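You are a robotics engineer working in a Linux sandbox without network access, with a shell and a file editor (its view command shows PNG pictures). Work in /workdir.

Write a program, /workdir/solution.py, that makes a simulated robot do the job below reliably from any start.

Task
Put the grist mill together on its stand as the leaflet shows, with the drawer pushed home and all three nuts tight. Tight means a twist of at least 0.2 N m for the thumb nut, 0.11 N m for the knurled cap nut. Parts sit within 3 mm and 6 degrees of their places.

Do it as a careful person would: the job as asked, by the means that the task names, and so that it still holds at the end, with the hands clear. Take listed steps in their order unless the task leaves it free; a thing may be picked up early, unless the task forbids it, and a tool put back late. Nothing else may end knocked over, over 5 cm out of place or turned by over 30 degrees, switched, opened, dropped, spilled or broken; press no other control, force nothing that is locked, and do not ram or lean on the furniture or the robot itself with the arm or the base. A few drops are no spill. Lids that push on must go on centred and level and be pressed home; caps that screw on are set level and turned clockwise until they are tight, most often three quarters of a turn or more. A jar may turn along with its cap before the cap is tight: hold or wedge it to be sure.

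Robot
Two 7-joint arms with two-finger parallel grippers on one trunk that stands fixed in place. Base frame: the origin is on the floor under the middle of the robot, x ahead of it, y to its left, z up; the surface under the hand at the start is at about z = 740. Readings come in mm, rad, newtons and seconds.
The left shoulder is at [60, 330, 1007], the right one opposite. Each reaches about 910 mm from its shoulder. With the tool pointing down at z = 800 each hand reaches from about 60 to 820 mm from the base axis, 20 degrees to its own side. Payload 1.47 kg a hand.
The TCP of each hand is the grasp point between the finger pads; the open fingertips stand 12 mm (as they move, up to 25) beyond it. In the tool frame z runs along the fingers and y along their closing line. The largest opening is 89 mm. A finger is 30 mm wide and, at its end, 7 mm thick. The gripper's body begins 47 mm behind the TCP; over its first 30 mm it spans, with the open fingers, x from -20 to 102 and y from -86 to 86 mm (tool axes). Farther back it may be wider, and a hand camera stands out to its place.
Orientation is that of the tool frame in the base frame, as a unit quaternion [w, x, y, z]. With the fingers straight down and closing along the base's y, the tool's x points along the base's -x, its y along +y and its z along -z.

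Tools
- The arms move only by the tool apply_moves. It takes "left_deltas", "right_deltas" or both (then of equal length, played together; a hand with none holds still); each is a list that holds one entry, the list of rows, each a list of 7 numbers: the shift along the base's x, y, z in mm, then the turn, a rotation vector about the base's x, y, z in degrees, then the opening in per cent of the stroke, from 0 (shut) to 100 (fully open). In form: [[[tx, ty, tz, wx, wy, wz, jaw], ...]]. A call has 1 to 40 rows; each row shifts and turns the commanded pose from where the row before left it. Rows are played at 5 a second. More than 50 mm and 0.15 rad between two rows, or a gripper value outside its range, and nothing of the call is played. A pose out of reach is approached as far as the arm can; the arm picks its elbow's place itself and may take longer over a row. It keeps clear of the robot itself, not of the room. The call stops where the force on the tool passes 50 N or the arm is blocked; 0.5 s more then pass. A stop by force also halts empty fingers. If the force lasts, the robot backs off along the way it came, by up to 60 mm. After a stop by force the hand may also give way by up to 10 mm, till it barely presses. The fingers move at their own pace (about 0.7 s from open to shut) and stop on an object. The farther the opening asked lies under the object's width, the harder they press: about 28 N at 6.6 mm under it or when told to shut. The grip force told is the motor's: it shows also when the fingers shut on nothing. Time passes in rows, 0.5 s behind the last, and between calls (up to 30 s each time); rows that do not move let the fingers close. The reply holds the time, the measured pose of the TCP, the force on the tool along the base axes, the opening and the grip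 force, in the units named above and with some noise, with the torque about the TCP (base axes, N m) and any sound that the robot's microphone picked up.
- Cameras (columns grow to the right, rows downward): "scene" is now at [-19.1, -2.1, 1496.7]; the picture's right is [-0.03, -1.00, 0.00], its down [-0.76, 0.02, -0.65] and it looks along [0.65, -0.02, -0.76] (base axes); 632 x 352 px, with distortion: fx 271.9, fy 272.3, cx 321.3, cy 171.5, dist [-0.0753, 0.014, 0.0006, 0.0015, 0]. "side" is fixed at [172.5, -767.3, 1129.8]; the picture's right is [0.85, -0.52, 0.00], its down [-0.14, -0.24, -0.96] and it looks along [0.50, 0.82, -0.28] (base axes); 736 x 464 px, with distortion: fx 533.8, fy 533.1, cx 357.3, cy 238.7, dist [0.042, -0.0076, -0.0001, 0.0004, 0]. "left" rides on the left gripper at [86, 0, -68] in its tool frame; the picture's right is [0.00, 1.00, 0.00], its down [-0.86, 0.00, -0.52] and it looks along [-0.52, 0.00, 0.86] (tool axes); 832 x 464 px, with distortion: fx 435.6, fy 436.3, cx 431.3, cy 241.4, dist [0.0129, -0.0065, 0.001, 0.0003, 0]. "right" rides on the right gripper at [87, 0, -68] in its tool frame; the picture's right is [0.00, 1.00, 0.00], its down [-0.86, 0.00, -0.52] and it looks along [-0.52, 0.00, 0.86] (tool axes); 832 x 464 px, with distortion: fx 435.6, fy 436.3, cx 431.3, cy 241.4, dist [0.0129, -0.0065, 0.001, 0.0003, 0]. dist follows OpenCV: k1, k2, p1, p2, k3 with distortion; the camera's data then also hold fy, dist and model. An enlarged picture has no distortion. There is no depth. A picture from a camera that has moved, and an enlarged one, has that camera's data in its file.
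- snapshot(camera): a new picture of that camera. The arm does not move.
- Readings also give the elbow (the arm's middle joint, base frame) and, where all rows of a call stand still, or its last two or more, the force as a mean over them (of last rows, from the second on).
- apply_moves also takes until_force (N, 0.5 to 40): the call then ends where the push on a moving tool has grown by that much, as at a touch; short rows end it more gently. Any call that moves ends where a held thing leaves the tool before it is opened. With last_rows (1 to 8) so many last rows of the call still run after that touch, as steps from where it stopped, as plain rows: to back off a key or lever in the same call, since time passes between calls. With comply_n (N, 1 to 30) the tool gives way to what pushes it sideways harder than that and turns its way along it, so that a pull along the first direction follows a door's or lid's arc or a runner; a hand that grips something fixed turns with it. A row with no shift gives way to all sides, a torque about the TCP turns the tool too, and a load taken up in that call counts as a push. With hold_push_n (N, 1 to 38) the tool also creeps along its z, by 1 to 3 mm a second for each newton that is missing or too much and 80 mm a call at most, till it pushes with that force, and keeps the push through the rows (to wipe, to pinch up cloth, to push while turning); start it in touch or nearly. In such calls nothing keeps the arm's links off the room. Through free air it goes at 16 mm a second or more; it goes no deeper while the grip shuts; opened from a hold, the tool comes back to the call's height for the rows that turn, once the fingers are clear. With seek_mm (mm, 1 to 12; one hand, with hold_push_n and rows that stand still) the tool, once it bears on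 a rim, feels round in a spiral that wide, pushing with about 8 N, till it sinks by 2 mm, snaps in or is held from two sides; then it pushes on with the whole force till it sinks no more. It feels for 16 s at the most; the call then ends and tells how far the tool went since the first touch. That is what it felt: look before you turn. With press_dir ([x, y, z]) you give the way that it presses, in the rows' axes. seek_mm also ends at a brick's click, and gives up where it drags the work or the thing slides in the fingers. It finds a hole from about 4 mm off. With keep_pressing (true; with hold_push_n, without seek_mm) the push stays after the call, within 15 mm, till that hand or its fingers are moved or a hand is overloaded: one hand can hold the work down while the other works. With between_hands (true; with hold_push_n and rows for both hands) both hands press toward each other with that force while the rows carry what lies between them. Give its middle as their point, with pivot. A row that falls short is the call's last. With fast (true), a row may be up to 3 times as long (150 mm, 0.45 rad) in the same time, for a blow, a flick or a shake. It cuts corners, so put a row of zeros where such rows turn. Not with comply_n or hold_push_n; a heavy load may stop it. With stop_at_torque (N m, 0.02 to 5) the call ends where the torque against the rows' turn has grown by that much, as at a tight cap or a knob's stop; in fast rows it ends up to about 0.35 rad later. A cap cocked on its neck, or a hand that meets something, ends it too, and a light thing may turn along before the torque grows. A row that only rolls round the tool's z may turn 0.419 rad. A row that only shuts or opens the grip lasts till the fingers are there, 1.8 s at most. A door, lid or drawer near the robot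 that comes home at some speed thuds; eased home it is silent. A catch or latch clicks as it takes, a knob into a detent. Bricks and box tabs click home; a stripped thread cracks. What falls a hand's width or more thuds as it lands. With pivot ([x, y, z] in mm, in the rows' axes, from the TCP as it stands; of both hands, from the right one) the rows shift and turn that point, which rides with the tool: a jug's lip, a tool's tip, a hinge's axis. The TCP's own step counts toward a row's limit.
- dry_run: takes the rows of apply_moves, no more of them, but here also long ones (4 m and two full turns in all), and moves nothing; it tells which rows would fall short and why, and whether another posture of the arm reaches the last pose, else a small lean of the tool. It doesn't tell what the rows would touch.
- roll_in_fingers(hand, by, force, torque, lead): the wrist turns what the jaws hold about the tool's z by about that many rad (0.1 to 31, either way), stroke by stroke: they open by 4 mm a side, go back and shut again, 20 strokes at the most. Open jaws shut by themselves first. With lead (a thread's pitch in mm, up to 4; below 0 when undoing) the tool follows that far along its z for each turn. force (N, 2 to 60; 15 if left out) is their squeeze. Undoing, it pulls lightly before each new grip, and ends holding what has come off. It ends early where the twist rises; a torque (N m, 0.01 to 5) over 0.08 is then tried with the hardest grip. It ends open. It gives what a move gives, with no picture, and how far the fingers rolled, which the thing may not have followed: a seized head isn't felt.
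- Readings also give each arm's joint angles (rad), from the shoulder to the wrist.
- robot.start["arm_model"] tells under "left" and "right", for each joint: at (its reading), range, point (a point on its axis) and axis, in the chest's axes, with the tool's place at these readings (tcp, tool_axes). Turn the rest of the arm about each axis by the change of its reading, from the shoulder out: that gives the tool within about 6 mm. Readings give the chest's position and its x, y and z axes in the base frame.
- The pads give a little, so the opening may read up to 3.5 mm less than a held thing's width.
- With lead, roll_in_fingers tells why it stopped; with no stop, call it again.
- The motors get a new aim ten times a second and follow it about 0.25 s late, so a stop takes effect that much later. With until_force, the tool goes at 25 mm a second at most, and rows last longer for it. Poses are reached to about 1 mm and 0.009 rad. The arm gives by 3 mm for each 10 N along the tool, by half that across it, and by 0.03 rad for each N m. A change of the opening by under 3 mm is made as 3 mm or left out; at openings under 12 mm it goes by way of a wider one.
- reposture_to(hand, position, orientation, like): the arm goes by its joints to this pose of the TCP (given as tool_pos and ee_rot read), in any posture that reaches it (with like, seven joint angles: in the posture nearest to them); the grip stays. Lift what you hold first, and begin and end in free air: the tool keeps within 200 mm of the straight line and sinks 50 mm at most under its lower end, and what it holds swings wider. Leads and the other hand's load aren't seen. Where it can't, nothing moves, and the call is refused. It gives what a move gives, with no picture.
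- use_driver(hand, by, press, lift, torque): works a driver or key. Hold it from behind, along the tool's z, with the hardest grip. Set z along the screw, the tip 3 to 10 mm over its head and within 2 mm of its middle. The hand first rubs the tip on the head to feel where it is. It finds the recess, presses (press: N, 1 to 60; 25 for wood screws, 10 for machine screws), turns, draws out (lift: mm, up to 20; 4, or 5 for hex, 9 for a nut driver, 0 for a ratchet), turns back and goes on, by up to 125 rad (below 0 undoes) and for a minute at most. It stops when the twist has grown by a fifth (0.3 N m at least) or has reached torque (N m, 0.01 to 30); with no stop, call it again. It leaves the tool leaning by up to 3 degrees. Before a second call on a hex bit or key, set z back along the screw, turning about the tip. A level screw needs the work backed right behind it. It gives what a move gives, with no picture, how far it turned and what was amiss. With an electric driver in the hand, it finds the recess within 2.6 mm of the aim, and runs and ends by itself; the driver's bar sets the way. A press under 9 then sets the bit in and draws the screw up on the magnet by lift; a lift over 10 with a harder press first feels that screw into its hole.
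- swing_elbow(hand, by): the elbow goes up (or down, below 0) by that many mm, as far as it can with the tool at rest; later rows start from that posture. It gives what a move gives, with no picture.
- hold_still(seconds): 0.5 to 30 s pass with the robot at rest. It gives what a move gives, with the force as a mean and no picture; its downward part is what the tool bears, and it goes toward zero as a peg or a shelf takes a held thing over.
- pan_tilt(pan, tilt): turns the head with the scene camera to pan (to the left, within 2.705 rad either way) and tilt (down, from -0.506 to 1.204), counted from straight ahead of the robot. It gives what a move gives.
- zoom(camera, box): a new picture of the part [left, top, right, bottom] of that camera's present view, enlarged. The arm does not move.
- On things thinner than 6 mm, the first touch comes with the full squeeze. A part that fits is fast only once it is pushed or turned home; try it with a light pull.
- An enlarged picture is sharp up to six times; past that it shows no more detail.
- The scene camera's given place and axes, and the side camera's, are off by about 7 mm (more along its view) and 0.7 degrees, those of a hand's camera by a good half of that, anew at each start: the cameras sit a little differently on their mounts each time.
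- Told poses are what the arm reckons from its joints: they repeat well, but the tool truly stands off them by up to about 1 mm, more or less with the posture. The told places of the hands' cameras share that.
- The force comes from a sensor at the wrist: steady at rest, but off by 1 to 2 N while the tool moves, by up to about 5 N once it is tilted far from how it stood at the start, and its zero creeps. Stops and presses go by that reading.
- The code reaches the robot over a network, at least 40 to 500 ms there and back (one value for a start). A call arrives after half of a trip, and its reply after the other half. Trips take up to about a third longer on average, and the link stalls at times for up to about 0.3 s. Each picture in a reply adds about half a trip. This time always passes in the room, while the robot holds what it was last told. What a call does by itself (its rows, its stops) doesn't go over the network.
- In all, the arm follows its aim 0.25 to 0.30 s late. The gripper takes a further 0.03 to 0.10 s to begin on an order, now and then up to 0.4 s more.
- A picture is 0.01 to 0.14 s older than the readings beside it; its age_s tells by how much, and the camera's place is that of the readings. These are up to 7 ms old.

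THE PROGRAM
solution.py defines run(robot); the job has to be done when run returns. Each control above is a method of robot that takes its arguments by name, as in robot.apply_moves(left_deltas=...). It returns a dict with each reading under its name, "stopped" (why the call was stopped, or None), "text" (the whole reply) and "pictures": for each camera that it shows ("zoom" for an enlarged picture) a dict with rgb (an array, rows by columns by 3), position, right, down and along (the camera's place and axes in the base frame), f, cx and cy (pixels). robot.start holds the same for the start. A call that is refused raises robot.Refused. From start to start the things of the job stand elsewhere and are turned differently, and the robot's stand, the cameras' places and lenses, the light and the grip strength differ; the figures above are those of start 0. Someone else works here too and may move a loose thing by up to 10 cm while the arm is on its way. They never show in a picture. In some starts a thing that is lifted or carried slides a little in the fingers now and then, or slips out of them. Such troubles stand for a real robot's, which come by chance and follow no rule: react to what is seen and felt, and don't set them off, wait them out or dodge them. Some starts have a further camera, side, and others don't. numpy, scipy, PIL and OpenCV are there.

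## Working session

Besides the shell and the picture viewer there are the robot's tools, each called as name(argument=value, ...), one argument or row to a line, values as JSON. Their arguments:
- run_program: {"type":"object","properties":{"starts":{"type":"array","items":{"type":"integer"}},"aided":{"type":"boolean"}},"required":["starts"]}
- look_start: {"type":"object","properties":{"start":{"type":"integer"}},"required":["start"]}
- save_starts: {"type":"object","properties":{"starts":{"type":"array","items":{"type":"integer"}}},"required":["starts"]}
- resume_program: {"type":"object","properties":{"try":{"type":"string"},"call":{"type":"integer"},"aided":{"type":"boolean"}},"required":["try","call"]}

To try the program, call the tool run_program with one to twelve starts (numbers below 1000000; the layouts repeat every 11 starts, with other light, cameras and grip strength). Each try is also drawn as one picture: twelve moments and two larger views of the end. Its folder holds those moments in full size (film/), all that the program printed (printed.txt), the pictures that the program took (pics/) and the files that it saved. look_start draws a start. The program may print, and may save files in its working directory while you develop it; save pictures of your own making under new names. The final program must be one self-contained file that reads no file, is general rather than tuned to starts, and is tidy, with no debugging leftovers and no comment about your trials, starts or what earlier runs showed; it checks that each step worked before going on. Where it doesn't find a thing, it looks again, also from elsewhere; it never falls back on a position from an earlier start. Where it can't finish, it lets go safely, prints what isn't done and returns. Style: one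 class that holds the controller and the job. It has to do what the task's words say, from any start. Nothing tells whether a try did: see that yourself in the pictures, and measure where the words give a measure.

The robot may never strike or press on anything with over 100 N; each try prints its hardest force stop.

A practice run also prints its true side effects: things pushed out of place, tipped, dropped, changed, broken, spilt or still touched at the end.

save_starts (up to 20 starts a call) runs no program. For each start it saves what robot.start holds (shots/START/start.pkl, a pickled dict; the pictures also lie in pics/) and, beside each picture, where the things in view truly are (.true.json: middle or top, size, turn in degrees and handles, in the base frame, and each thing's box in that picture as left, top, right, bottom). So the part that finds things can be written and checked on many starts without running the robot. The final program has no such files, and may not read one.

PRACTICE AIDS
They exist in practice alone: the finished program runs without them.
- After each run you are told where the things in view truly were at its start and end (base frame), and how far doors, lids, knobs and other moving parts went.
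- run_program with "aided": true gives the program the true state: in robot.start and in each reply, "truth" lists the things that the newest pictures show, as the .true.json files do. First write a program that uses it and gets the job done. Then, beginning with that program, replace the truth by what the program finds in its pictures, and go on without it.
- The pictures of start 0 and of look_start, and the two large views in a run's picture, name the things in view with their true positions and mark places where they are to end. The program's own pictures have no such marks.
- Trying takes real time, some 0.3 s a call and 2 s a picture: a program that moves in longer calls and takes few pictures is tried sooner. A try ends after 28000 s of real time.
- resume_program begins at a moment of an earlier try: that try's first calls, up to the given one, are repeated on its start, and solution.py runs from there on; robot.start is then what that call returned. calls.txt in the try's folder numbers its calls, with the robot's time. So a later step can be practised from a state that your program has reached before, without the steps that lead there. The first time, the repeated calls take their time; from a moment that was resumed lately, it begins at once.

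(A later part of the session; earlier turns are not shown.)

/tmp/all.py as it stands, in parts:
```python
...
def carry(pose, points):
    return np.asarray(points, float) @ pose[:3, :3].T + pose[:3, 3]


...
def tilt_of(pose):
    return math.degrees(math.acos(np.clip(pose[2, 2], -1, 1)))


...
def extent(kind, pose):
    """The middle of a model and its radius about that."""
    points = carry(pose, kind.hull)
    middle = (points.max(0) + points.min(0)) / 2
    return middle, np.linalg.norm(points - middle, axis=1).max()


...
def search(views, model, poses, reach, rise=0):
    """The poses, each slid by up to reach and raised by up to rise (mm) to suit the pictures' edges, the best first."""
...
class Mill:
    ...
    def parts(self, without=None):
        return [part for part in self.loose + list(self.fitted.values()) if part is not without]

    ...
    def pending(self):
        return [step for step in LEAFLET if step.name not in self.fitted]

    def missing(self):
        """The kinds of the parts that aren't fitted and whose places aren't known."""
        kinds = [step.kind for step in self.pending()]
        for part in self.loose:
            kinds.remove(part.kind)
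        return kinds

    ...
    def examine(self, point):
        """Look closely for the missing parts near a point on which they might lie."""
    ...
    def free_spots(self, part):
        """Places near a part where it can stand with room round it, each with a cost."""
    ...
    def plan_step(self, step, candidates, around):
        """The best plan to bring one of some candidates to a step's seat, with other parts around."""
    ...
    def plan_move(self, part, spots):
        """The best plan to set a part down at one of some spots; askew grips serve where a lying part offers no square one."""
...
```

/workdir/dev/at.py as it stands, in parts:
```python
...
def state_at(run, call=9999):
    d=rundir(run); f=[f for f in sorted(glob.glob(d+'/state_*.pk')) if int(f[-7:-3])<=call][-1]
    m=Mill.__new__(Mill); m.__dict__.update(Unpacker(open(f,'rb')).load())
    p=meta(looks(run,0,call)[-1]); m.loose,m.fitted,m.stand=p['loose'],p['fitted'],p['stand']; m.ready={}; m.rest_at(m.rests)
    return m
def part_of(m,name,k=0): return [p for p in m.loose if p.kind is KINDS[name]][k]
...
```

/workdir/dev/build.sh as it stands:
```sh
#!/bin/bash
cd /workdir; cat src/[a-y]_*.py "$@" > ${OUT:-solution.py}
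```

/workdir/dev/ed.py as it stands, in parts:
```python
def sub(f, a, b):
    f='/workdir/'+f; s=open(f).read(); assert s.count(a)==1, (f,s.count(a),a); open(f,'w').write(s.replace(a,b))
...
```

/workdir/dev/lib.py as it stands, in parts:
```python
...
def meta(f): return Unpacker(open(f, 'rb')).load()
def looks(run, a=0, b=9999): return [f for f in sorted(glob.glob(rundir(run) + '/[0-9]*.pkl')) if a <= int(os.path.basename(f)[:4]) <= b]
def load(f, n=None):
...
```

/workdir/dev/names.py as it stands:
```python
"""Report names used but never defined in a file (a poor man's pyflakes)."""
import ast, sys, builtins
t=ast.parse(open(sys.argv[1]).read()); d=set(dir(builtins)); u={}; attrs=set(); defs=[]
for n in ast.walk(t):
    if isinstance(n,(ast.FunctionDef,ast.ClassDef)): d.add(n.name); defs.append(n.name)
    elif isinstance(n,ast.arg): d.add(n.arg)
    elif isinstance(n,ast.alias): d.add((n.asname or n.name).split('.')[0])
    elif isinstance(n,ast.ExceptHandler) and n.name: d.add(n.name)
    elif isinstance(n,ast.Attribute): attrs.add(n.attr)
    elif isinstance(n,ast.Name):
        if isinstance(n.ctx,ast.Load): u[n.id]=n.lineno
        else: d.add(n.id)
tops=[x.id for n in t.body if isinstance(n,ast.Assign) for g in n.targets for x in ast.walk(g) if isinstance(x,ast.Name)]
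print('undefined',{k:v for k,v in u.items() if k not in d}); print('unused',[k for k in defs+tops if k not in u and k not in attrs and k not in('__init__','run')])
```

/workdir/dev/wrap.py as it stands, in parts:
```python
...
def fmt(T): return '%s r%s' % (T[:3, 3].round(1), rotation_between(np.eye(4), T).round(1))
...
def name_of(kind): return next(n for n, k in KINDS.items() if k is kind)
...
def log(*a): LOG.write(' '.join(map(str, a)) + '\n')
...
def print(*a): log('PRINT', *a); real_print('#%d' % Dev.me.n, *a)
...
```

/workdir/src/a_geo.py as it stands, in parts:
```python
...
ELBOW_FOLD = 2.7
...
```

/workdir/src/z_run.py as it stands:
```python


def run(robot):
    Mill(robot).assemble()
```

```bash
cd /workdir; cat dev/wrap.py dev/at.py dev/t_pin.py dev/ctx.sh dev/lib.py dev/ed.py
```

```text
import pickle, time, os, traceback, sys, types
sys.modules['devmod'] = types.ModuleType('devmod'); sys.modules['devmod'].Record = Record; Record.__module__ = 'devmod'
np.set_printoptions(precision=2, suppress=True, linewidth=200)
def fmt(T): return '%s r%s' % (T[:3, 3].round(1), rotation_between(np.eye(4), T).round(1))
KINDS = dict(drawer=DRAWER, sieve=SIEVE, bush=BUSH, spindle=SPINDLE, cone=CONE, worm=WORM, housing=HOUSING, ring=RING, hopper=HOPPER, sleeve=SLEEVE, bar=BAR, cap=CAP, nut=NUT, crank=CRANK, rack=RACK)
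def name_of(kind): return next(n for n, k in KINDS.items() if k is kind)
LOG = open('log.txt', 'a', buffering=1)
def log(*a): LOG.write(' '.join(map(str, a)) + '\n')
real_print = print
def print(*a): log('PRINT', *a); real_print('#%d' % Dev.me.n, *a)
real_refine = refine
def refine(view, model, pose, spread, *a, **k):
    r = real_refine(view, model, pose, spread, *a, **k)
    if Dev.me.loud:
        log('    fit %s %.2f d %s' % ('stand' if model is STAND else name_of(model), r.score, fmt(shift(*(r.pose - pose)[:3, 3]) @ spin(rotation_between(pose, r.pose)))))
        Dev.me.fits.append(('stand' if model is STAND else name_of(model), r.pose, r.score))
    return r


real_pin = pin_down
def pin_down(views, kind, point):
    R = real_pin(views, kind, point); r = max(R, key=lambda f: f.evidence); log('    pin %s score %.2f ev %.1f %s' % (name_of(kind), r.score, r.evidence, fmt(r.pose))); return R


class Packer(pickle.Pickler):
    def persistent_id(self, obj):
        if isinstance(obj, Record):
            for n, k in KINDS.items():
                if k is obj: return ('k', n)
            for i, s in enumerate(LEAFLET):
                if s is obj: return ('s', i)
class Unpacker(pickle.Unpickler):
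    def persistent_load(self, pid): return KINDS[pid[1]] if pid[0] == 'k' else LEAFLET[pid[1]]


class Dev(Mill):
    n = 0
    tag = 'start'
    truth = []
    loud = False
    meta = None
    skip = 0

    def __init__(self, robot):
        Dev.me = self; self.fits = []
        Mill.__init__(self, robot)

    def call(self, control, **a):
        try:
            r = Mill.call(self, control, **a)
        except self.robot.Refused as e:
            log('REFUSED', control, e); raise
        self.n += 1
        h = a.get('hand') or a.get('camera') or ('left' if 'left_deltas' in a else 'right')
        if control in ('snapshot', 'zoom'):
            self.last_picture = list(r['pictures'].values())[0]
            if 'truth' in r: self.truth = r['truth']
        elif control not in ('hold_still', 'dry_run', 'pan_tilt'):
            rows = a.get(h + '_deltas', [[]])[0]
            opts = ','.join('%s=%s' % (k[:7], v) for k, v in a.items() if 'deltas' not in k and k not in ('hand', 'position', 'orientation', 'like'))
            log('#%d t%.0f %s %s%s %s -> %s w%.1f F%s j7 %.2f %s' % (self.n, r['time_s'], control[:5], h[0], np.sum(rows, 0)[:6].round(1) if rows else '', opts, self.tool(h)[:3, 3].round(1), r[h + '_gripper_width'], r[h + '_ft_force'], r[h + '_joint angles'][6], (str(np.array(r[h + '_joint angles'])[:6]) if control == 'reposture_to' else '') + (r['stopped'] or '').replace('the force on the tool changed by as much as was asked; the commanded pose now lies on the row\'s line, as far along as the tool got', 'TOUCH')))
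        if control not in ('snapshot', 'zoom', 'dry_run'):
            extra = [l for l in r['text'].split('\n') if not l.startswith(('left_', 'right_', 'time_s', 'chest', 'head', 'stopped', 'stops so far', 'truth')) and 'joints allow' not in l and l.strip()]
            if extra: log('     TEXT', extra)
        return r

    def flush(self):
        if self.meta:
            slim = lambda p: p and Record(**{k: v for k, v in vars(p).items() if k != 'matches'})
            self.meta.update(loose=[slim(p) for p in self.meta['loose']], rack=slim(self.meta['rack']), fitted={n: slim(p) for n, p in self.meta['fitted'].items()})
            with open('%04d.pkl' % self.meta['n'], 'wb') as f: Packer(f).dump(self.meta)
        self.meta = None

    def look(self, hand, *a, **k):
        self.flush()
        view = Mill.look(self, hand, *a, **k)
        self.fits = []
        self.meta = dict({k: v for k, v in self.last_picture.items() if k != 'rgb'}, n=self.n, tag=self.tag, hand=hand, tool=view.tool, camera=view.camera, w=self.opening(hand), mount=self.mounts[hand], stand=self.stand, truth=self.truth,
                         held=self.held[hand] and Record(**vars(self.held[hand])), fits=self.fits, loose=[Record(**vars(p)) for p in self.loose], fitted={n: Record(**vars(p)) for n, p in self.fitted.items()}, rack=self.rack)
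        log('#%d look %s' % (self.n, hand))
        load = self.held[hand]
        for t in self.truth if load else ():
            c = extent(load.kind, view.tool @ load.in_hand)[0]
            if name_of(load.kind) in t['name'] and np.linalg.norm(c - t['centre']) < 40: log('    TRUTH held', t['name'], np.array(t['centre']) - c, 'yaw', t['yaw'], 'tilt', t['tilt'])
        return view

    def quiet(name):
        def method(self, *a, **k):
            was, self.loud = self.loud, False; t = time.process_time()
            try: return getattr(Mill, name)(self, *a, **k)
            finally:
                self.loud = was
                log('== %s %s %.0fs cpu; stand %s; missing %s;' % (name, a, time.process_time() - t, fmt(self.stand), [name_of(k) for k in self.missing()][:5]), ', '.join('%s %s %.2f' % (name_of(p.kind), fmt(p.pose), getattr(p, 'score', 0)) for p in (self.loose if name == 'survey' else self.loose[-1:])))
        return method
    survey, calibrate, find_stand, examine = quiet('survey'), quiet('calibrate'), quiet('find_stand'), quiet('examine')

    def fetch(self, planner):
        plan = Mill.fetch(self, planner)
        log('== fetched %s %s lean %d cost %.1f width %.1f' % (name_of(plan.part.kind), plan.hand, plan.lean, plan.cost, plan.grip.width))
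        return plan

    def actions(self):
        self.names = [name for name, _ in Mill.actions(self)]
        return Mill.actions(self)[self.skip:]

    def persist(self, name, action):
        self.tag, self.loud, self.skip = name, True, self.names.index(name)
        log('==== %s (call %d)' % (name, self.n))
        self.checkpoint()
        return Mill.persist(self, name, action)

    def checkpoint(self):
        for p in self.parts() + [self.rack] * bool(self.rack): vars(p).pop('matches', None)
        state = {k: v for k, v in vars(self).items() if k not in ('robot', 'last_picture', 'readings', 'truth', 'meta', 'fits')}
        with open('state_%04d.pk' % self.n, 'wb') as f: Packer(f).dump(state)


def restore(robot, cls=Dev):
    import base64, io
    m = cls.__new__(cls); m.__dict__.update(Unpacker(io.BytesIO(base64.b64decode(STATE))).load()); m.robot = robot; m.readings = robot.start
    Dev.me = m; m.fits = []
    return m


def run(robot):
    m = restore(robot) if 'STATE' in globals() else Dev(robot)
    try: m.assemble()
    except Exception: log(traceback.format_exc()); raise
    finally: m.flush()
    real_print('calls', m.n, 'cpu %.0f' % time.process_time())
"""A Mill without a robot, in the state of a logged look."""
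import sys; sys.path.insert(0,'/workdir/dev')
from lib import *
def state_at(run, call=9999):
    d=rundir(run); f=[f for f in sorted(glob.glob(d+'/state_*.pk')) if int(f[-7:-3])<=call][-1]
    m=Mill.__new__(Mill); m.__dict__.update(Unpacker(open(f,'rb')).load())
    p=meta(looks(run,0,call)[-1]); m.loose,m.fitted,m.stand=p['loose'],p['fitted'],p['stand']; m.ready={}; m.rest_at(m.rests)
    return m
def part_of(m,name,k=0): return [p for p in m.loose if p.kind is KINDS[name]][k]
def explain(m,part,spots=None):
    room=m.room(m.parts(part)); offered=grips_offered(part); hover=lift_for(room,part); entry=0 if standing(part.pose) else 20
    spots=spots or list(m.free_spots(part))
    print(name_of(part.kind),fmt(part.pose),'grips',len(offered),'hover',hover)
    for lean in LEANS:
        out=[]
        for g in offered:
            hold=grip_pose(g,lean)
            if not can_pinch(part.kind,g,hold,entry): continue
            pts=hand_points(opening_for(g.width),g.width); swept=np.vstack([pts,pts-[0,0,entry,0]])
            tools=part.pose@symmetries(part.kind)@hold
            hc=hand_clearance(room,tools,swept).max()
            if hc<0: continue
            c=[stances(room,m.arms[h],tools,swept,hover)[0].min() for h in SIDES]
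            pl=placings(part.kind,hold,pts,spots)
            out.append((min(c),hc,min([x[0] for x in pl],default=np.inf)))
        print(' lean',lean,'n',len(out),'best (pick,clear,place)',[tuple(np.round(o,1).tolist()) for o in sorted(out,key=lambda o:o[0]+o[2])[:3]])
import sys; sys.path.insert(0,'/workdir/dev')
from drops import *
S=close_sets(); ims=[]
part=int(sys.argv[1]); sel=[int(a) for a in sys.argv[2:]] or range(part,len(S),2); bad=0; n=0; T=time.time()
for i in sel:
    s=S[i]; kind=KINDS[s['name']]; m=s['meta']; rng=np.random.default_rng(i)
    if i==22: s['t']=dict(centre=[452,-82,751],tilt=90)
    if not s['t']: continue
    vs=[load(f) for f in s['files']]
    for v in vs: v.screens+=moved(m['stand'],STAND.solids)
    c=np.array(s['t']['centre']); floor=TABLE+58*(c[2]>805); t=time.time(); middle,radius=extent(kind,np.eye(4))
    fits=pin_down(vs,kind,np.r_[c[:2]+rng.normal(0,3+radius/5,2),floor]); best=max([f for f in fits if carry(f.pose,kind.hull)[:,2].min()>floor-3],key=lambda f:f.evidence)
    mid=carry(best.pose,middle); n+=1
    d=abs(tilt_of(best.pose)-s['t']['tilt']); d=min(d,abs(180-tilt_of(best.pose)-s['t']['tilt'])) if kind.reversible else d
    if best.score<.6 or np.linalg.norm(mid-c)>4.5 or d>6:
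        bad+=1; print(i,s['name'],'true',s['t']['tilt'],'got %.0f'%tilt_of(best.pose),'d',(mid-c).round(1),'low %.1f'%(carry(best.pose,kind.hull)[:,2].min()-floor),'sc %.2f ev %.0f'%(best.score,best.evidence),'%.0fs'%(time.time()-t),flush=True)
    pickle.dump((best.pose),open('/tmp/pin%d.pk'%i,'wb'))
print('bad',bad,'of',n,'%.0fs'%(time.time()-T))
#!/bin/bash
# ctx.sh run call before after
awk -v c="$2" -v b="${3:-12}" -v a="${4:-3}" '{ if (match($0,/^#[0-9]+/)) n=substr($0,2,RLENGTH-1)+0; if (n>=c-b && n<=c+a) print }' /workdir/runs/$1/log.txt | grep -v '^#[0-9]* look' | cut -c1-${W:-230}
import glob, sys, pickle, time, json, os, re
exec(compile(''.join(open(f).read() for f in sorted(glob.glob('/workdir/src/[a-y]_*.py'))), '/tmp/all.py', 'exec'))
open('/tmp/all.py', 'w').write(''.join(open(f).read() for f in sorted(glob.glob('/workdir/src/[a-y]_*.py'))))
from PIL import Image
np.set_printoptions(precision=2, suppress=True, linewidth=200)
def fmt(T): return '%s rot%s' % (T[:3, 3].round(2), rotation_between(np.eye(4), T).round(2))
class Unpacker(pickle.Unpickler):
    def find_class(self, module, name): return Record if name in ('Record', 'SimpleNamespace') else super().find_class(module, name)
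    def persistent_load(self, pid): return KINDS[pid[1]] if pid[0] == 'k' else LEAFLET[pid[1]]
def rundir(run): return glob.glob('/workdir/runs/%s' % run.replace('_', '_start') if 'start' not in run else '/workdir/runs/' + run)[0]
@functools.lru_cache(None)
def pic_index(d): return [(f, json.load(open(f))) for f in sorted(glob.glob(d + '/pics/*.json')) if 'true' not in f]
def meta(f): return Unpacker(open(f, 'rb')).load()
def looks(run, a=0, b=9999): return [f for f in sorted(glob.glob(rundir(run) + '/[0-9]*.pkl')) if a <= int(os.path.basename(f)[:4]) <= b]
def load(f, n=None):
    if n is not None: f = '%s/%04d.pkl' % (rundir(f), n)
    p = meta(f)
    if 'rgb' not in p:
        num = lambda g: int(os.path.basename(g).split('_')[0])
        c = [g for g, j in pic_index(os.path.dirname(f)) if abs(j['f'] - p['f']) < .11 and np.abs(np.array(j['position']) - p['position']).max() < .11]
        p['rgb'] = np.array(Image.open(min(c, key=lambda g: abs(num(g) - p['n']))[:-4] + 'png').convert('RGB'))
    elif p['rgb'].ndim < 3: p['rgb'] = cv2.imdecode(p['rgb'], 1)
    v = view_of(p); v.pic = p; v.name = f.split('/')[-2].replace('start', '') + ':' + f.split('/')[-1][:-4]; v.hand = p.get('hand')
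    if 'camera' in p: v.camera = p['camera']; v.tool = p['tool']
    if 'w' in p:
        g = p['w']; v.screens = moved(p['tool'], [block(-16, 16, s * (g / 2 - .5), s * (g / 2 + 14), -50, fingertip(g) + 1) for s in BOTH])
    return v
def around(v, point, r, size=320):
    c = project(v, np.array(point, float)); k = size / 2 / (r * magnification(v, np.array(point, float)))
    im = v.rgb.astype(float); im = (255 * np.clip(im / np.percentile(im, 99), 0, 1) ** 0.7).astype(np.uint8)
    im = cv2.warpAffine(im, np.array([[k, 0, size / 2 - c[0] * k], [0, k, size / 2 - c[1] * k]]), (size, size), flags=cv2.INTER_CUBIC)
    cv2.putText(im, v.name, (4, 14), 0, 0.45, (255, 255, 0), 1); return im
def overlay(v, items, crop=None, size=None, colours=((0,255,0),(255,0,255),(0,200,255))):
    im = v.rgb.astype(float); im = (255 * np.clip(im / np.percentile(im, 99), 0, 1) ** 0.7).astype(np.uint8).copy()
    P = [visible_edges(v, m, pose)[1] for m, pose in items]; A = np.array([[1., 0, 0], [0, 1, 0]])
    if crop:
        px = np.vstack(P) if P else []
        c, r = ((px.max(0) + px.min(0)) / 2, (px.max(0) - px.min(0)).max() / 2 * 1.15 + 20) if len(px) else (np.array(im.shape[1::-1]) / 2, 232)
        k = crop / 2 / r; A = np.array([[k, 0, crop / 2 - c[0] * k], [0, k, crop / 2 - c[1] * k]]); size = (crop, crop)
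    elif size: A = A * size[0] / im.shape[1]
    if size:
        if A[0,0] < .8: im = cv2.GaussianBlur(im, (0,0), .4 / A[0,0])
        im = cv2.warpAffine(im, A, size, flags=cv2.INTER_LINEAR)
    for i, px in enumerate(P):
        for p in px @ A[:, :2].T + A[:, 2]: cv2.circle(im, (int(p[0] * 16), int(p[1] * 16)), 12, colours[i % len(colours)], -1, cv2.LINE_AA, 4)
    im = im.copy(); cv2.putText(im, getattr(v, 'name', ''), (4, 14), 0, 0.45, (255, 255, 0), 1)
    return im
def sheet(ims, cols, out='/workdir/v/a.png'):
    H = max(i.shape[0] for i in ims); W = max(i.shape[1] for i in ims)
    ims = [np.pad(i, ((0, H - i.shape[0]), (0, W - i.shape[1]), (0, 0))) for i in ims]
    while len(ims) % cols: ims.append(ims[0] * 0)
    Image.fromarray(np.vstack([np.hstack(ims[i:i + cols]) for i in range(0, len(ims), cols)])).save(out)
KINDS = dict(drawer=DRAWER, sieve=SIEVE, bush=BUSH, spindle=SPINDLE, cone=CONE, worm=WORM, housing=HOUSING, ring=RING, hopper=HOPPER, sleeve=SLEEVE, bar=BAR, cap=CAP, nut=NUT, crank=CRANK, rack=RACK)
def kind_of(name): return next(k for n, k in KINDS.items() if n in name)
def name_of(kind): return next(n for n, k in KINDS.items() if k is kind)
def on_plane(view, pixel, point, normal):
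    ray = view.camera[:3, :3] @ np.linalg.solve(view.lens, [*pixel, 1.0])
    return view.camera[:3, 3] + ray * ((point - view.camera[:3, 3]) @ normal) / (ray @ normal)
def sub(f, a, b):
    f='/workdir/'+f; s=open(f).read(); assert s.count(a)==1, (f,s.count(a),a); open(f,'w').write(s.replace(a,b))
def between(f, a, b, new):
    """replace from marker a up to (not including) marker b"""
    f='/workdir/'+f; s=open(f).read(); assert s.count(a)==1, (f,s.count(a),a); i=s.index(a); j=s.index(b,i+1) if b else len(s); open(f,'w').write(s[:i]+new+s[j:])
```

```bash
cd /workdir; export OMP_NUM_THREADS=1 OPENBLAS_NUM_THREADS=1; OUT=/tmp/final.py dev/build.sh src/z_run.py; python3 dev/names.py /tmp/final.py; for s in 50 51 54 56 57; do echo "--- $s"; grep -n "PRINT" runs/023_start$s/log.txt | cut -c1-150 | head -12; done; cat dev/dry.py | head -80; cat dev/drops.py
```

```text
undefined {}
unused []
--- 50
213:PRINT fit the spindle: the part isn't seen in its seat
428:PRINT fit the spindle: the part isn't where it was
690:PRINT fit the ring burr: the part slipped out of the fingers
849:PRINT fit the bridge bar: the part slipped out of the fingers
1055:PRINT fit the bridge bar: there is no way to carry the part
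1082:PRINT fit the bridge bar: there is no way to carry the part
1110:PRINT fit the bridge bar: there is no way to carry the part
1138:PRINT fit the bridge bar: there is no way to carry the part
1166:PRINT fit the bridge bar: there is no way to carry the part
1167:PRINT fit the bridge bar: giving up
1171:PRINT Not done: fit the bridge bar, fit the left thumb nut, fit the right thumb nut, fit the upper bush, fit the crank, fit the cap nut, turn the
--- 51
189:PRINT fit the drawer: the part slipped out of the fingers
360:PRINT fit the cone burr: the part slipped out of the fingers
401:PRINT fit the cone burr: the part isn't where it was
490:PRINT fit the feed worm: there is no way to carry the part
518:PRINT fit the feed worm: there is no way to carry the part
546:PRINT fit the feed worm: there is no way to carry the part
574:PRINT fit the feed worm: there is no way to carry the part
602:PRINT fit the feed worm: there is no way to carry the part
630:PRINT fit the feed worm: there is no way to carry the part
631:PRINT fit the feed worm: giving up
635:PRINT Not done: fit the feed worm, fit the burr housing, fit the ring burr, fit the hopper, fit the left sleeve, fit the right sleeve, fit the bri
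--- 54
111:PRINT fit the drawer: there is no clear way for the arm
140:PRINT fit the drawer: there is no clear way for the arm
169:PRINT fit the drawer: there is no clear way for the arm
198:PRINT fit the drawer: there is no clear way for the arm
227:PRINT fit the drawer: there is no clear way for the arm
256:PRINT fit the drawer: there is no clear way for the arm
257:PRINT fit the drawer: giving up
260:PRINT Not done: fit the drawer, fit the sieve ring, fit the lower bush, fit the spindle, fit the cone burr, fit the feed worm, fit the burr housin
--- 56
222:PRINT fit the spindle: the part slipped out of the fingers
281:PRINT fit the spindle: there is no way to carry the part
308:PRINT fit the spindle: there is no way to carry the part
336:PRINT fit the spindle: there is no way to carry the part
364:PRINT fit the spindle: there is no way to carry the part
392:PRINT fit the spindle: there is no way to carry the part
393:PRINT fit the spindle: giving up
397:PRINT Not done: fit the spindle, fit the cone burr, fit the feed worm, fit the burr housing, fit the ring burr, fit the hopper, fit the left sleev
--- 57
86:PRINT fit the drawer: the part slipped out of the fingers
616:PRINT fit the upper bush: the part slipped out of the fingers
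653:PRINT fit the upper bush: there is no way to carry the part
681:PRINT fit the upper bush: there is no way to carry the part
709:PRINT fit the upper bush: there is no way to carry the part
737:PRINT fit the upper bush: there is no way to carry the part
765:PRINT fit the upper bush: there is no way to carry the part
766:PRINT fit the upper bush: giving up
770:PRINT Not done: fit the upper bush, fit the crank, fit the cap nut, turn the crank to its place.
"""Kinematic rehearsal of the whole job on saved layouts (no pictures)."""
import sys; sys.path.insert(0,'/workdir/dev')
from lib import *
class Fake:
    class Refused(Exception): pass
class Dry(Mill):
    def __init__(s, n):
        r=Fake(); r.start=pickle.load(open(f'/workdir/shots/{n}/start.pkl','rb')); s.q={h:np.array(r.start[h+'_joint angles']) for h in SIDES}; s.w={h:89. for h in SIDES}
        s.layout=pickle.load(open(f'/workdir/dev/layout{n}.pk','rb')); s.notes=[]; s.grip=None
        Mill.__init__(s,r)
    def tool(s,h): return forward(s.arms[h],s.q[h])[0][0]
    def joints(s,h): return s.q[h]
    def opening(s,h): return s.w[h]
    def set_jaws(s,h,w): s.jaws[h]=s.w[h]=w
    def move(s,h,target,stride=20,**o):
        a=s.aims[h]; way=np.r_[target[:3,3]-a[:3,3],rotation_between(a,target)]
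        if o.get('until_force')==15 and stride==5: target=shift(-29)@target
        for f in (.25,.5,.75,1):
            P=shift(*(a[:3,3]+f*(target[:3,3]-a[:3,3])))@spin(f*way[3:])@shift(*-a[:3,3])@a
            q,ok=solve(s.arms[h],P[None],[s.q[h]]); s.q[h]=q[0]
        if not ok[0] or abs(q[0,6])>3.0: s.notes.append('!!UNREACHED %s j7 %.2f'%(target[:3,3].round(0),q[0,6]))
        s.aims[h]=target
    def reposture(s,h,j,splits=2): s.q[h]=np.array(j); s.aims[h]=s.havens[h]=s.tool(h)
    def call(s,c,**a): return dict(stopped='rose to the torque')
    def inspect(s,h,part,reach=7): return Record(pose=part.pose,score=.9)
    def take_aim(s,h,goal): return goal
    def check_load(s,h,view): pass
    def look(s,h,*a): return True
    def find_stand(s):
        if not s.look_down('right',630,-130): s.notes.append('!!no stand view')
        s.stand=s.layout[0]; s.fixtures=moved(s.stand,SURROUNDINGS)
        s.rest_at({hand: postures(s.arms[hand], shift(300, side * 360, 1100) @ hand_down(180, -20))[0][0] for hand, side in SIDES.items()})
    def calibrate(s):
        for hand in SIDES:
            s.set_jaws(hand,0); n=0
            for yaw, lean, reach in STAND_VIEWS:
                n+=bool(s.face([hand], [viewpoint(carry(s.stand,[0,0,20]), SIDES[hand] * (yaw + more), lean, reach) for more in (0, 20, -20, 40, -40)]))
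            s.notes.append('cal%d'%n)
    def survey(s,offset=0):
        for h,side in SIDES.items():
            s.set_jaws(h,89)
            for x,y in SURVEY:
                if not s.look_down(h,x+offset,s.stand[1,3]+side*y): s.notes.append('no view %s %d %d'%(h,x,y))
        if not s.rack:
            _,rack,parts=s.layout
            s.rack=Record(kind=RACK,pose=rack); s.fixtures=solids_of([s.rack]); s.loose=[Record(kind=KINDS[k],pose=p) for k,p in parts]
    def fetch(s,planner):
        plan=s.approach(planner); h,part=plan.hand,plan.part
        s.move(h,part.pose@plan.hold); s.w[h]=plan.grip.width; s.jaws[h]=0
        s.loose.remove(part); s.held[h]=Record(kind=part.kind,in_hand=inverse(plan.hold),grip=plan.grip); s.rise(h,plan.hover)
        s.notes.append('%s%s %d c%.0f'%(name_of(part.kind),'@'+h[0],plan.lean,plan.cost)); return plan
    def put_down(s,h,spots=()): s.notes[-1]+='(aside)'; Mill.put_down(s,h,spots)
    def find_crank(s,h):
        c=s.fitted['crank']
        if not s.face([h],[viewpoint(c.pose[:3,3],180+more,-31,230) for more in (0,30,-30)]): s.notes.append('!!no crank view')
        if getattr(s,'turned',0): c.pose=upright(*c.pose[:3,3],-30+yaw_of(s.stand))
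        return yaw_of(inverse(s.stand)@c.pose)
    def tighten_cap(s,step): Mill.tighten_cap(s,step); s.tight=1; s.turned=0
    def take_stance(s,r,width,alone=True):
        if hasattr(r,'hover') and hasattr(r,'tool'): s.notes.append('[%s c%.1f tilt %.1f]'%(r.hand[0],r.cost,np.degrees(np.arccos(min(1,-r.tool[2,2]))))); s.turned=getattr(s,'tight',0)
        return Mill.take_stance(s,r,width,alone)
if __name__=='__main__':
  for n in map(int,sys.argv[1:]):
    m=Dry(n); t=time.time()
    for name,action in m.actions():
        try: action()
        except Trouble as e: m.notes.append('!!%s: %s'%(name,e)); break
    print(n,'%.0fs'%(time.time()-t),', '.join(m.notes),flush=True)
import sys; sys.path.insert(0,'/workdir/dev')
from lib import *
def close_sets(pattern='019_*'):
    out=[]
    for d in sorted(glob.glob('/workdir/runs/'+pattern)):
        cur=None
        for f in sorted(glob.glob(d+'/[0-9]*.pkl')):
            m=meta(f)
            if m['tag'].startswith('close'):
                if not cur or cur['tag']!=m['tag']: cur=dict(tag=m['tag'],files=[],truth=[],meta=m); out.append(cur)
                cur['files'].append(f); cur['truth']+=m['truth']
            else: cur=None
    for s in out:
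        s['name']=s['tag'].split()[1]; p=s['meta']['loose'][-1].pose[:3,3]+[0,0,20]; s['point']=p
        n=s['name']; ts=[t for t in s['truth'] if n in t['name'] and ('burr' in t['name'] or n!='ring')]
        s['t']=min(ts,key=lambda t:np.linalg.norm(p-t['centre']),default=None)
        if s['t'] and np.linalg.norm(p-s['t']['centre'])>30: s['t']=None
    return out
if __name__=='__main__':
    for i,s in enumerate(close_sets()):
        print(i,s['files'][0][18:-4],s['name'],len(s['files']),s['t'] and (s['t']['centre'],s['t']['tilt']))
```

```bash
cd /workdir; export OMP_NUM_THREADS=1 OPENBLAS_NUM_THREADS=1; cat > /tmp/t1.py <<'E'
import sys; sys.path.insert(0,'/workdir/dev')
from at import *
for run,name in (('023_start56','spindle'),('023_start57','bush'),('023_start51','worm')):
    m=state_at(run); part=part_of(m,name); t=time.time()
    step=m.pending()[0]
    p=m.plan_step(step,[part],m.parts())
    print(run,step.name,fmt(part.pose),'tilt %.0f'%tilt_of(part.pose),'plan_step',p.cost,getattr(p,'lean',None),'%.0fs'%(time.time()-t)); t=time.time()
    spots=list(itertools.islice((spot for spot in m.free_spots(part) if m.plan_step(step,[spot],[o for o in m.parts() if o is not part]).cost<np.inf),6))
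    p=m.plan_move(part,spots)
    print('  spots',len(spots),'plan_move',p.cost,getattr(p,'lean',None),getattr(p,'hand',None),hasattr(p,'goal') and fmt(p.goal),hasattr(p,'grip') and (p.grip.width,p.grip.depth,p.grip.fits),'%.0fs'%(time.time()-t),flush=True)
E
python3 /tmp/t1.py
```

```text
Traceback (most recent call last):
  File "/tmp/t1.py", line 6, in <module>
    p=m.plan_step(step,[part],m.parts())
  File "/tmp/all.py", line 1569, in plan_step
    plans = [self.plan(self.room([other for other in around if other is not part]), part,
             ~~~~~~~~~^^^^^^^^^^^^^^^^^^^^^^^^^^^^^^^^^^^^^^^^^^^^^^^^^^^^^^^^^^^^^^^^^^^
  File "/tmp/all.py", line 1242, in plan
    pick_costs, picks = stances(room, self.arms[hand], np.array([part.pose @ turns @ hold for _, hold in holds]), swept, hover)
                        ~~~~~~~^^^^^^^^^^^^^^^^^^^^^^^^^^^^^^^^^^^^^^^^^^^^^^^^^^^^^^^^^^^^^^^^^^^^^^^^^^^^^^^^^^^^^^^^^^^^^^^^
  File "/tmp/all.py", line 831, in stances
    high, reached = postures(arm, shift(z=lift) @ flat[trial], swivel)
                    ~~~~~~~~^^^^^^^^^^^^^^^^^^^^^^^^^^^^^^^^^^^^^^^^^^
  File "/tmp/all.py", line 158, in postures
    joints, reached = solve(arm, poses, seeds)
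                      ~~~~~^^^^^^^^^^^^^^^^^^^
  File "/tmp/all.py", line 142, in solve
    joints[:, :6] = np.clip(joints[:, :6], *arm.limits[:6].T)
                                            ^^^^^^^^^^
AttributeError: 'Record' object has no attribute 'limits'
```

```bash
cd /workdir; export OMP_NUM_THREADS=1 OPENBLAS_NUM_THREADS=1; (python3 dev/dry.py 0 1 2 3 4 > /tmp/d1.txt 2>&1 &  python3 dev/dry.py 5 6 7 8 10 > /tmp/d2.txt 2>&1; wait); cat /tmp/d1.txt /tmp/d2.txt | cut -c1-700
```

```text
0 41s cal7, cal7, worm@l 0 c1(aside), housing@l -20 c6(aside), nut@l 10 c3(aside), crank@r 0 c2(aside), drawer@l 0 c2, sieve@l 0 c6, bush@r 0 c0, spindle@r 0 c0, cone@l -48 c4, worm@l -48 c4, housing@r -55 c6, ring@r -55 c5, hopper@l -37 c5, sleeve@r -10 c2, sleeve@r 0 c0, bar@r 0 c0, nut@r 0 c0, [l c-1.3 tilt 0.0], nut@r -30 c2, [r c-1.4 tilt 0.0], bush@r -10 c1, crank@r 0 c0, cap@r 0 c0, [r c-0.8 tilt 0.0], [r c-0.8 tilt 0.0]
1 21s cal7, cal7, sieve@l 0 c2(aside), nut@r -10 c5(aside), drawer@l 0 c2, sieve@l 0 c0, bush@r 10 c4, spindle@r 0 c0, cone@r -48 c4, worm@l -48 c4, housing@l -55 c6, ring@l -55 c5, hopper@l -37 c5, sleeve@r -10 c2, sleeve@r 0 c0, bar@r 0 c0, nut@l 0 c0, [l c-1.3 tilt 0.0], nut@r 0 c0, [r c-1.4 tilt 0.0], bush@r -42 c4, crank@r -10 c1, cap@r 0 c0, [r c-0.8 tilt 0.0], [r c-0.8 tilt 0.0]
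2 25s cal7, cal7, cone@r 0 c2(aside), crank@r -20 c8(aside), drawer@l -10 c6, sieve@l 0 c1, bush@r 0 c1, spindle@r 0 c0, cone@r -48 c4, worm@r -48 c5, housing@r -55 c6, ring@l -55 c5, hopper@l -37 c5, sleeve@r -10 c2, sleeve@r 0 c0, bar@r 0 c0, nut@r 0 c0, [l c-1.3 tilt 0.0], nut@r 0 c0, [r c-1.4 tilt 0.0], bush@r -20 c2, crank@l 0 c1, cap@r 0 c0, [r c-0.8 tilt 0.0], [r c-0.8 tilt 0.0]
3 24s cal6, cal5, no view left 400 300, cone@l 0 c1(aside), bush@l -10 c6(aside), drawer@l 0 c3, sieve@l 0 c0, bush@l 0 c0, spindle@r -10 c1, cone@l -48 c4, worm@l -48 c4, housing@l -55 c6, ring@l -55 c5, hopper@l -37 c5, sleeve@r -20 c3, sleeve@r -10 c2, bar@r -20 c2, nut@l 0 c0, [l c-1.1 tilt 0.0], nut@r 0 c0, [r c-0.9 tilt 0.0], bush@r -10 c1, crank@l 0 c1, cap@r -20 c2, [l c2.1 tilt 1.2], [l c2.1 tilt 1.2]
4 35s cal6, cal7, worm@r 0 c2(aside), ring@l 0 c2(aside), nut@r -10 c4(aside), drawer@l -10 c11, sieve@r 0 c0, bush@l 0 c0, spindle@r 0 c0, cone@r -48 c4, worm@l -48 c4, housing@l -55 c8, ring@l -55 c5, hopper@l -37 c5, sleeve@r 0 c0, sleeve@r 0 c0, bar@r 0 c0, nut@l 0 c0, [r c-1.2 tilt 0.0], nut@r -30 c2, [r c-1.5 tilt 0.0], bush@r -20 c2, crank@l 0 c0, cap@r 0 c0, [r c-0.9 tilt 0.0], [r c-0.9 tilt 0.0]
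5 19s cal6, cal5, no view left 400 300, sieve@l 0 c1(aside), crank@l -30 c17(aside), drawer@l 0 c2, sieve@l 0 c0, bush@l 0 c0, spindle@r -10 c1, cone@l -48 c4, worm@l -48 c4, housing@l -55 c7, ring@l -55 c5, hopper@l -37 c5, sleeve@r -20 c3, sleeve@r -10 c2, bar@r -20 c2, nut@l -10 c1, [l c-1.1 tilt 0.0], nut@r -10 c1, [r c-0.9 tilt 0.0], bush@l -10 c1, crank@l 0 c1, cap@r -10 c1, [l c1.7 tilt 0.8], [l c1.7 tilt 0.8]
6 19s cal7, cal7, sieve@r -20 c10(aside), nut@l 0 c1(aside), drawer@l 0 c2, sieve@r 0 c0, bush@l 0 c0, spindle@r -10 c1, cone@l -48 c4, worm@r -48 c4, housing@l -55 c8, ring@r -55 c6, hopper@l -37 c5, sleeve@r -10 c2, sleeve@r -10 c2, bar@r 0 c0, nut@r 0 c0, [l c-1.3 tilt 0.0], nut@r 0 c0, [r c-1.4 tilt 0.0], bush@r 0 c0, crank@r 0 c0, cap@r -10 c2, [r c-0.8 tilt 0.0], [r c-0.8 tilt 0.0]
7 41s cal7, cal7, bush@l 0 c1(aside), cone@l 0 c5(aside), worm@r -42 c17(aside), housing@l -20 c6(aside), crank@l 0 c2(aside), drawer@l 0 c2, sieve@l 0 c0, bush@l 0 c0, spindle@r 0 c0, cone@l -48 c4, worm@l -48 c4, housing@r -55 c7, ring@l -55 c6, hopper@l -37 c5, sleeve@r -10 c2, sleeve@r 0 c0, bar@r 0 c0, nut@r -37 c3, [l c-1.3 tilt 0.0], nut@l -20 c11, [r c-1.4 tilt 0.0], bush@r 0 c0, crank@l 0 c0, cap@r 0 c1, [r c-0.8 tilt 0.0], [r c-0.8 tilt 0.0]
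8 32s cal7, cal7, sieve@l 0 c1(aside), bush@l 0 c1(aside), ring@l 10 c6(aside), nut@l 0 c2(aside), crank@r -10 c7(aside), drawer@l 0 c2, sieve@l 0 c0, bush@l 0 c0, spindle@r 0 c0, cone@r -48 c5, worm@l -48 c4, housing@l -55 c10, ring@r -55 c5, hopper@l -37 c5, sleeve@r -10 c2, sleeve@r 0 c0, bar@r 0 c0, nut@l 0 c0, [l c-1.3 tilt 0.0], nut@r -10 c1, [r c-1.4 tilt 0.0], bush@r -20 c2, crank@r 0 c0, cap@l 0 c0, [r c-0.8 tilt 0.0], [r c-0.8 tilt 0.0]
10 30s cal6, cal7, housing@r -20 c9(aside), nut@l 0 c1(aside), drawer@l 0 c2, sieve@l 0 c0, bush@r 0 c0, spindle@r 0 c0, cone@l -48 c4, worm@l -48 c4, housing@l -55 c6, ring@l -55 c5, hopper@l -37 c5, sleeve@r 0 c0, sleeve@r 0 c0, bar@r 0 c0, nut@r 0 c0, [r c-1.2 tilt 0.0], nut@r 0 c0, [r c-1.5 tilt 0.0], bush@r -30 c3, crank@r 0 c1, cap@r -20 c2, [r c-0.9 tilt 0.0], [r c-0.9 tilt 0.0]
```

```bash
cd /workdir; export OMP_NUM_THREADS=1 OPENBLAS_NUM_THREADS=1; python3 - <<'E'
import sys; sys.path.insert(0,'dev')
from ed import *
sub('dev/at.py',"    p=meta(looks(run,0,call)[-1]);","""    for a in m.arms.values():
        if not hasattr(a,'limits'): a.limits=np.array(a.range)+[.1,-.1] if hasattr(a,'range') else np.stack([a.low,a.high],1); a.limits[3,1]=ELBOW_FOLD
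    p=meta(looks(run,0,call)[-1]);""")
E
grep -n "range" old/src_022/a_geo.py | head -5; python3 /tmp/t1.py
```

```text
111:    return Record(at=np.array(model["at"]), range=np.array(model["range"]), tool=tool, points=points, axes=axes, twists=twists)
118:    for k in range(1, 7):
128:    for _ in range(rounds):
139:        joints[:, :6] = np.clip(joints[:, :6], arm.range[:6, 0] + 0.1, arm.range[:6, 1] - 0.1)
023_start56 spindle [485.96 -37.06 750.16] rot[-85.97  54.05  70.45] tilt 93 plan_step 0.14630957181267945 0 0s
  spots 6 plan_move 5.299084051915733 0 right [ 360. -180.  740.] rot[ 0.    0.   60.65] (12, np.float64(3.3201249234168846), True) 1s
023_start57 upper bush [ 842.68 -346.54  750.84] rot[-54.56  77.53  54.52] tilt 90 plan_step inf None 0s
  spots 6 plan_move 38.54938316507351 -20 right [ 579.98 -220.04  746.97] rot[  1.22 -64.99 -52.3 ] (32, 8, False) 3s
023_start51 feed worm [813.14 -34.83 755.79] rot[ 6.47 92.03 39.54] tilt 90 plan_step inf None 0s
  spots 6 plan_move 27.359669773205177 -37 right [ 540.   -300.    746.63] rot[-13.1   31.43 104.38] (36, np.float64(3.7632493373800893), False) 7s
```

```bash
cd /workdir; export OMP_NUM_THREADS=1 OPENBLAS_NUM_THREADS=1; cat > dev/t_ex.py <<'E'
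"""Replay logged examine() calls."""
import sys; sys.path.insert(0,'/workdir/dev')
from at import *
def cases(pattern):
    out=[]
    for d in sorted(glob.glob('/workdir/runs/'+pattern)):
        ls=[]
        for l in open(d+'/log.txt'):
            k=re.match(r'#(\d+) look',l)
            if k: ls.append(int(k[1]))
            elif l.startswith('== examine'):
                p=np.array(eval(re.search(r'array\((\[.*?\])\)',l)[1])); out.append((d.split('/')[-1],p,ls[-3:])); ls=[]
            elif l.startswith(('==','PRINT')): ls=[]
    return out
def replay(run,point,ls):
    m=state_at(run,ls[-1]); vs=[load(run,n) for n in ls]; vs=[v for v in vs if v.lens[0,0]>500]
    m.look_round=lambda *a: vs; n=len(m.loose); miss=[name_of(k) for k in m.missing()]; t=time.time()
    truth={t['name']:t for v in vs for t in v.pic['truth']}
    known=[extent(p.kind,p.pose)[0] for p in m.parts()]
    near=[t for t in truth.values() if any(k in t['name'] for k in miss) and np.linalg.norm((t['centre']-point)[:2])<70 and min(np.linalg.norm(k-t['centre']) for k in known)>9]
    m.examine(point); res=[]
    for p in m.loose[n:]:
        c=carry(p.pose,extent(p.kind,np.eye(4))[0]); tt=min((t for t in truth.values() if name_of(p.kind) in t['name']),key=lambda t:np.linalg.norm(c-t['centre']),default=None)
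        dt=abs(tilt_of(p.pose)-tt['tilt']) if tt else 0
        if tt and p.kind.reversible: dt=min(dt,abs(180-tilt_of(p.pose)-tt['tilt']))
        res.append('%s%s d%s tilt %.0f/%s'%('' if tt and np.linalg.norm(c-tt['centre'])<4.5 and dt<6 else 'BAD ',name_of(p.kind),tt and (c-tt['centre']).round(1),tilt_of(p.pose),tt and tt['tilt']))
    print(run,ls[-1],point.round(0),miss[:3],'near',[(t['name'],(t['centre']-point).round(0)[:2].tolist()) for t in near],'->',res or ('MISSED' if near else '-'),'%.0fs'%(time.time()-t),flush=True)
    return m,vs,n
if __name__=='__main__':
    C=cases(sys.argv[1]); part=int(sys.argv[2])
    for i in [int(a) for a in sys.argv[3:]] or range(part,len(C),2):
        print(i,end=' '); replay(*C[i])
E
(python3 dev/t_ex.py '02[23]_*' 0 > /tmp/e0.txt 2>&1 & python3 dev/t_ex.py '02[23]_*' 1 > /tmp/e1.txt 2>&1; wait); sort -n /tmp/e0.txt /tmp/e1.txt | cut -c1-220
```

```text
0 023_start47 357 [569. 407. 740.] ['ring'] near [('ring burr', [-1.0, 4.0])] -> ['ring d[ 0.2 -0.2  0. ] tilt 0/0'] 10s
1 023_start50 254 [672.  64. 740.] ['spindle'] near [] -> - 12s
2 023_start50 263 [628. -30. 799.] ['spindle'] near [('mill spindle', [12.0, -21.0])] -> MISSED 13s
3 023_start50 273 [660. -85. 798.] ['spindle'] near [('mill spindle', [-20.0, 34.0])] -> MISSED 13s
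4 023_start50 283 [701. -28. 740.] ['spindle'] near [('mill spindle', [-61.0, -23.0])] -> MISSED 12s
5 023_start50 292 [596.  89. 740.] ['spindle'] near [] -> - 13s
6 023_start50 301 [557. 164. 740.] ['spindle'] near [] -> - 13s
7 023_start50 310 [576. 242. 740.] ['spindle'] near [] -> - 13s
8 023_start50 321 [ 700. -109.  740.] ['spindle'] near [] -> - 12s
9 023_start50 331 [628. -12. 798.] ['spindle'] near [('mill spindle', [12.0, -40.0])] -> MISSED 12s
10 023_start50 374 [668.  66. 740.] ['spindle'] near [] -> - 12s
11 023_start50 383 [628. -30. 799.] ['spindle'] near [('mill spindle', [12.0, -21.0])] -> MISSED 12s
12 023_start50 393 [660. -85. 798.] ['spindle'] near [('mill spindle', [-20.0, 34.0])] -> MISSED 13s
13 023_start50 403 [702. -26. 740.] ['spindle'] near [('mill spindle', [-62.0, -24.0])] -> MISSED 11s
14 023_start50 412 [590.  86. 740.] ['spindle'] near [] -> - 13s
15 023_start50 423 [994. -25. 740.] ['spindle'] near [] -> - 13s
16 023_start50 433 [ 994. -277.  740.] ['spindle'] near [] -> - 13s
17 023_start50 442 [ 994. -106.  740.] ['spindle'] near [] -> - 13s
18 023_start50 452 [628. -12. 798.] ['spindle'] near [('mill spindle', [12.0, -40.0])] -> MISSED 12s
19 023_start50 503 [672.  64. 740.] ['spindle'] near [] -> - 11s
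20 023_start50 512 [628. -30. 799.] ['spindle'] near [('mill spindle', [12.0, -21.0])] -> MISSED 12s
21 023_start50 522 [660. -85. 798.] ['spindle'] near [('mill spindle', [-20.0, 34.0])] -> MISSED 12s
22 023_start50 532 [701. -30. 740.] ['spindle'] near [('mill spindle', [-61.0, -22.0])] -> MISSED 11s
23 023_start50 541 [596.  89. 740.] ['spindle'] near [] -> - 12s
24 023_start50 550 [556. 164. 740.] ['spindle'] near [] -> - 13s
25 023_start50 559 [575. 242. 740.] ['spindle'] near [] -> - 13s
26 023_start50 569 [ 701. -110.  740.] ['spindle'] near [] -> - 13s
27 023_start50 579 [628. -12. 798.] ['spindle'] near [('mill spindle', [12.0, -40.0])] -> MISSED 13s
28 023_start50 754 [562. 232. 740.] ['ring'] near [('ring burr', [-2.0, -0.0])] -> ['ring d[-0.1 -0.1  0. ] tilt 0/0'] 10s
29 023_start50 902 [704. -22. 740.] ['bar'] near [] -> ['BAD bar d[-66.7 233.1 -16.1] tilt 0/0'] 6s
30 023_start50 911 [628. -30. 890.] ['bar'] near [] -> - 6s
31 023_start50 920 [630.  78. 740.] ['bar'] near [] -> - 6s
32 023_start50 929 [560. 140. 740.] ['bar'] near [] -> - 7s
33 023_start50 938 [724.  70. 740.] ['bar'] near [] -> - 6s
34 023_start50 948 [ 695. -115.  740.] ['bar'] near [] -> - 7s
35 023_start50 958 [542.  47. 740.] ['bar'] near [] -> - 7s
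36 023_start50 1001 [704. -20. 740.] ['bar'] near [] -> ['BAD bar d[-56.1 233.3 -16.1] tilt 0/0'] 7s
37 023_start50 1010 [628. -30. 890.] ['bar'] near [] -> - 7s
38 023_start50 1019 [632.  77. 740.] ['bar'] near [] -> - 7s
39 023_start50 1031 [994. -31. 740.] ['bar'] near [] -> - 7s
40 023_start50 1041 [ 994. -242.  740.] ['bar'] near [] -> - 7s
41 023_start50 1050 [ 994. -126.  740.] ['bar'] near [] -> - 7s
42 023_start50 1059 [ 994. -337.  740.] ['bar'] near [] -> - 7s
43 023_start50 1103 [702. -22. 740.] ['bar'] near [] -> ['BAD bar d[-68.1 233.4 -16.1] tilt 0/0'] 6s
44 023_start51 231 [490. 365. 740.] ['drawer'] near [('grits drawer', [-4.0, -3.0])] -> ['drawer d[ 0.5  0.6 -0.1] tilt 0/0'] 20s
45 023_start51 395 [ 863. -100.  740.] ['worm'] near [('feed worm', [-3.0, -6.0])] -> ['worm d[-0.5 -0.2 -0.6] tilt 90/90'] 6s
46 023_start51 445 [827. -25. 740.] ['worm'] near [('feed worm', [-2.0, -5.0])] -> ['worm d[-0.7 -0.5  1.8] tilt 90/90'] 6s
47 023_start53 454 [518.   5. 740.] ['nut'] near [('thumb nut', [-3.0, -5.0])] -> ['nut d[-0.1 -1.3  0.5] tilt 0/0'] 6s
48 023_start55 617 [704. -44. 740.] ['crank'] near [] -> - 36s
49 023_start55 627 [628. -30. 915.] ['crank'] near [('mill crank', [-32.0, 18.0])] -> ['crank d[-0.1  0.4  0.4] tilt 5/5'] 38s
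50 023_start56 262 [474.  29. 740.] ['spindle'] near [('mill spindle', [-6.0, 0.0])] -> ['spindle d[-0.1 -0.3 -1.1] tilt 93/92'] 13s
51 023_start57 145 [ 701. -118.  740.] ['cone'] near [('cone burr', [-3.0, -5.0])] -> ['cone d[-0.7 -0.3  0. ] tilt 0/0'] 8s
52 023_start57 599 [ 850. -334.  740.] ['bush'] near [('brass bush', [-4.0, -5.0])] -> ['bush d[-0.6 -0.  -0.1] tilt 90/90'] 11s
```

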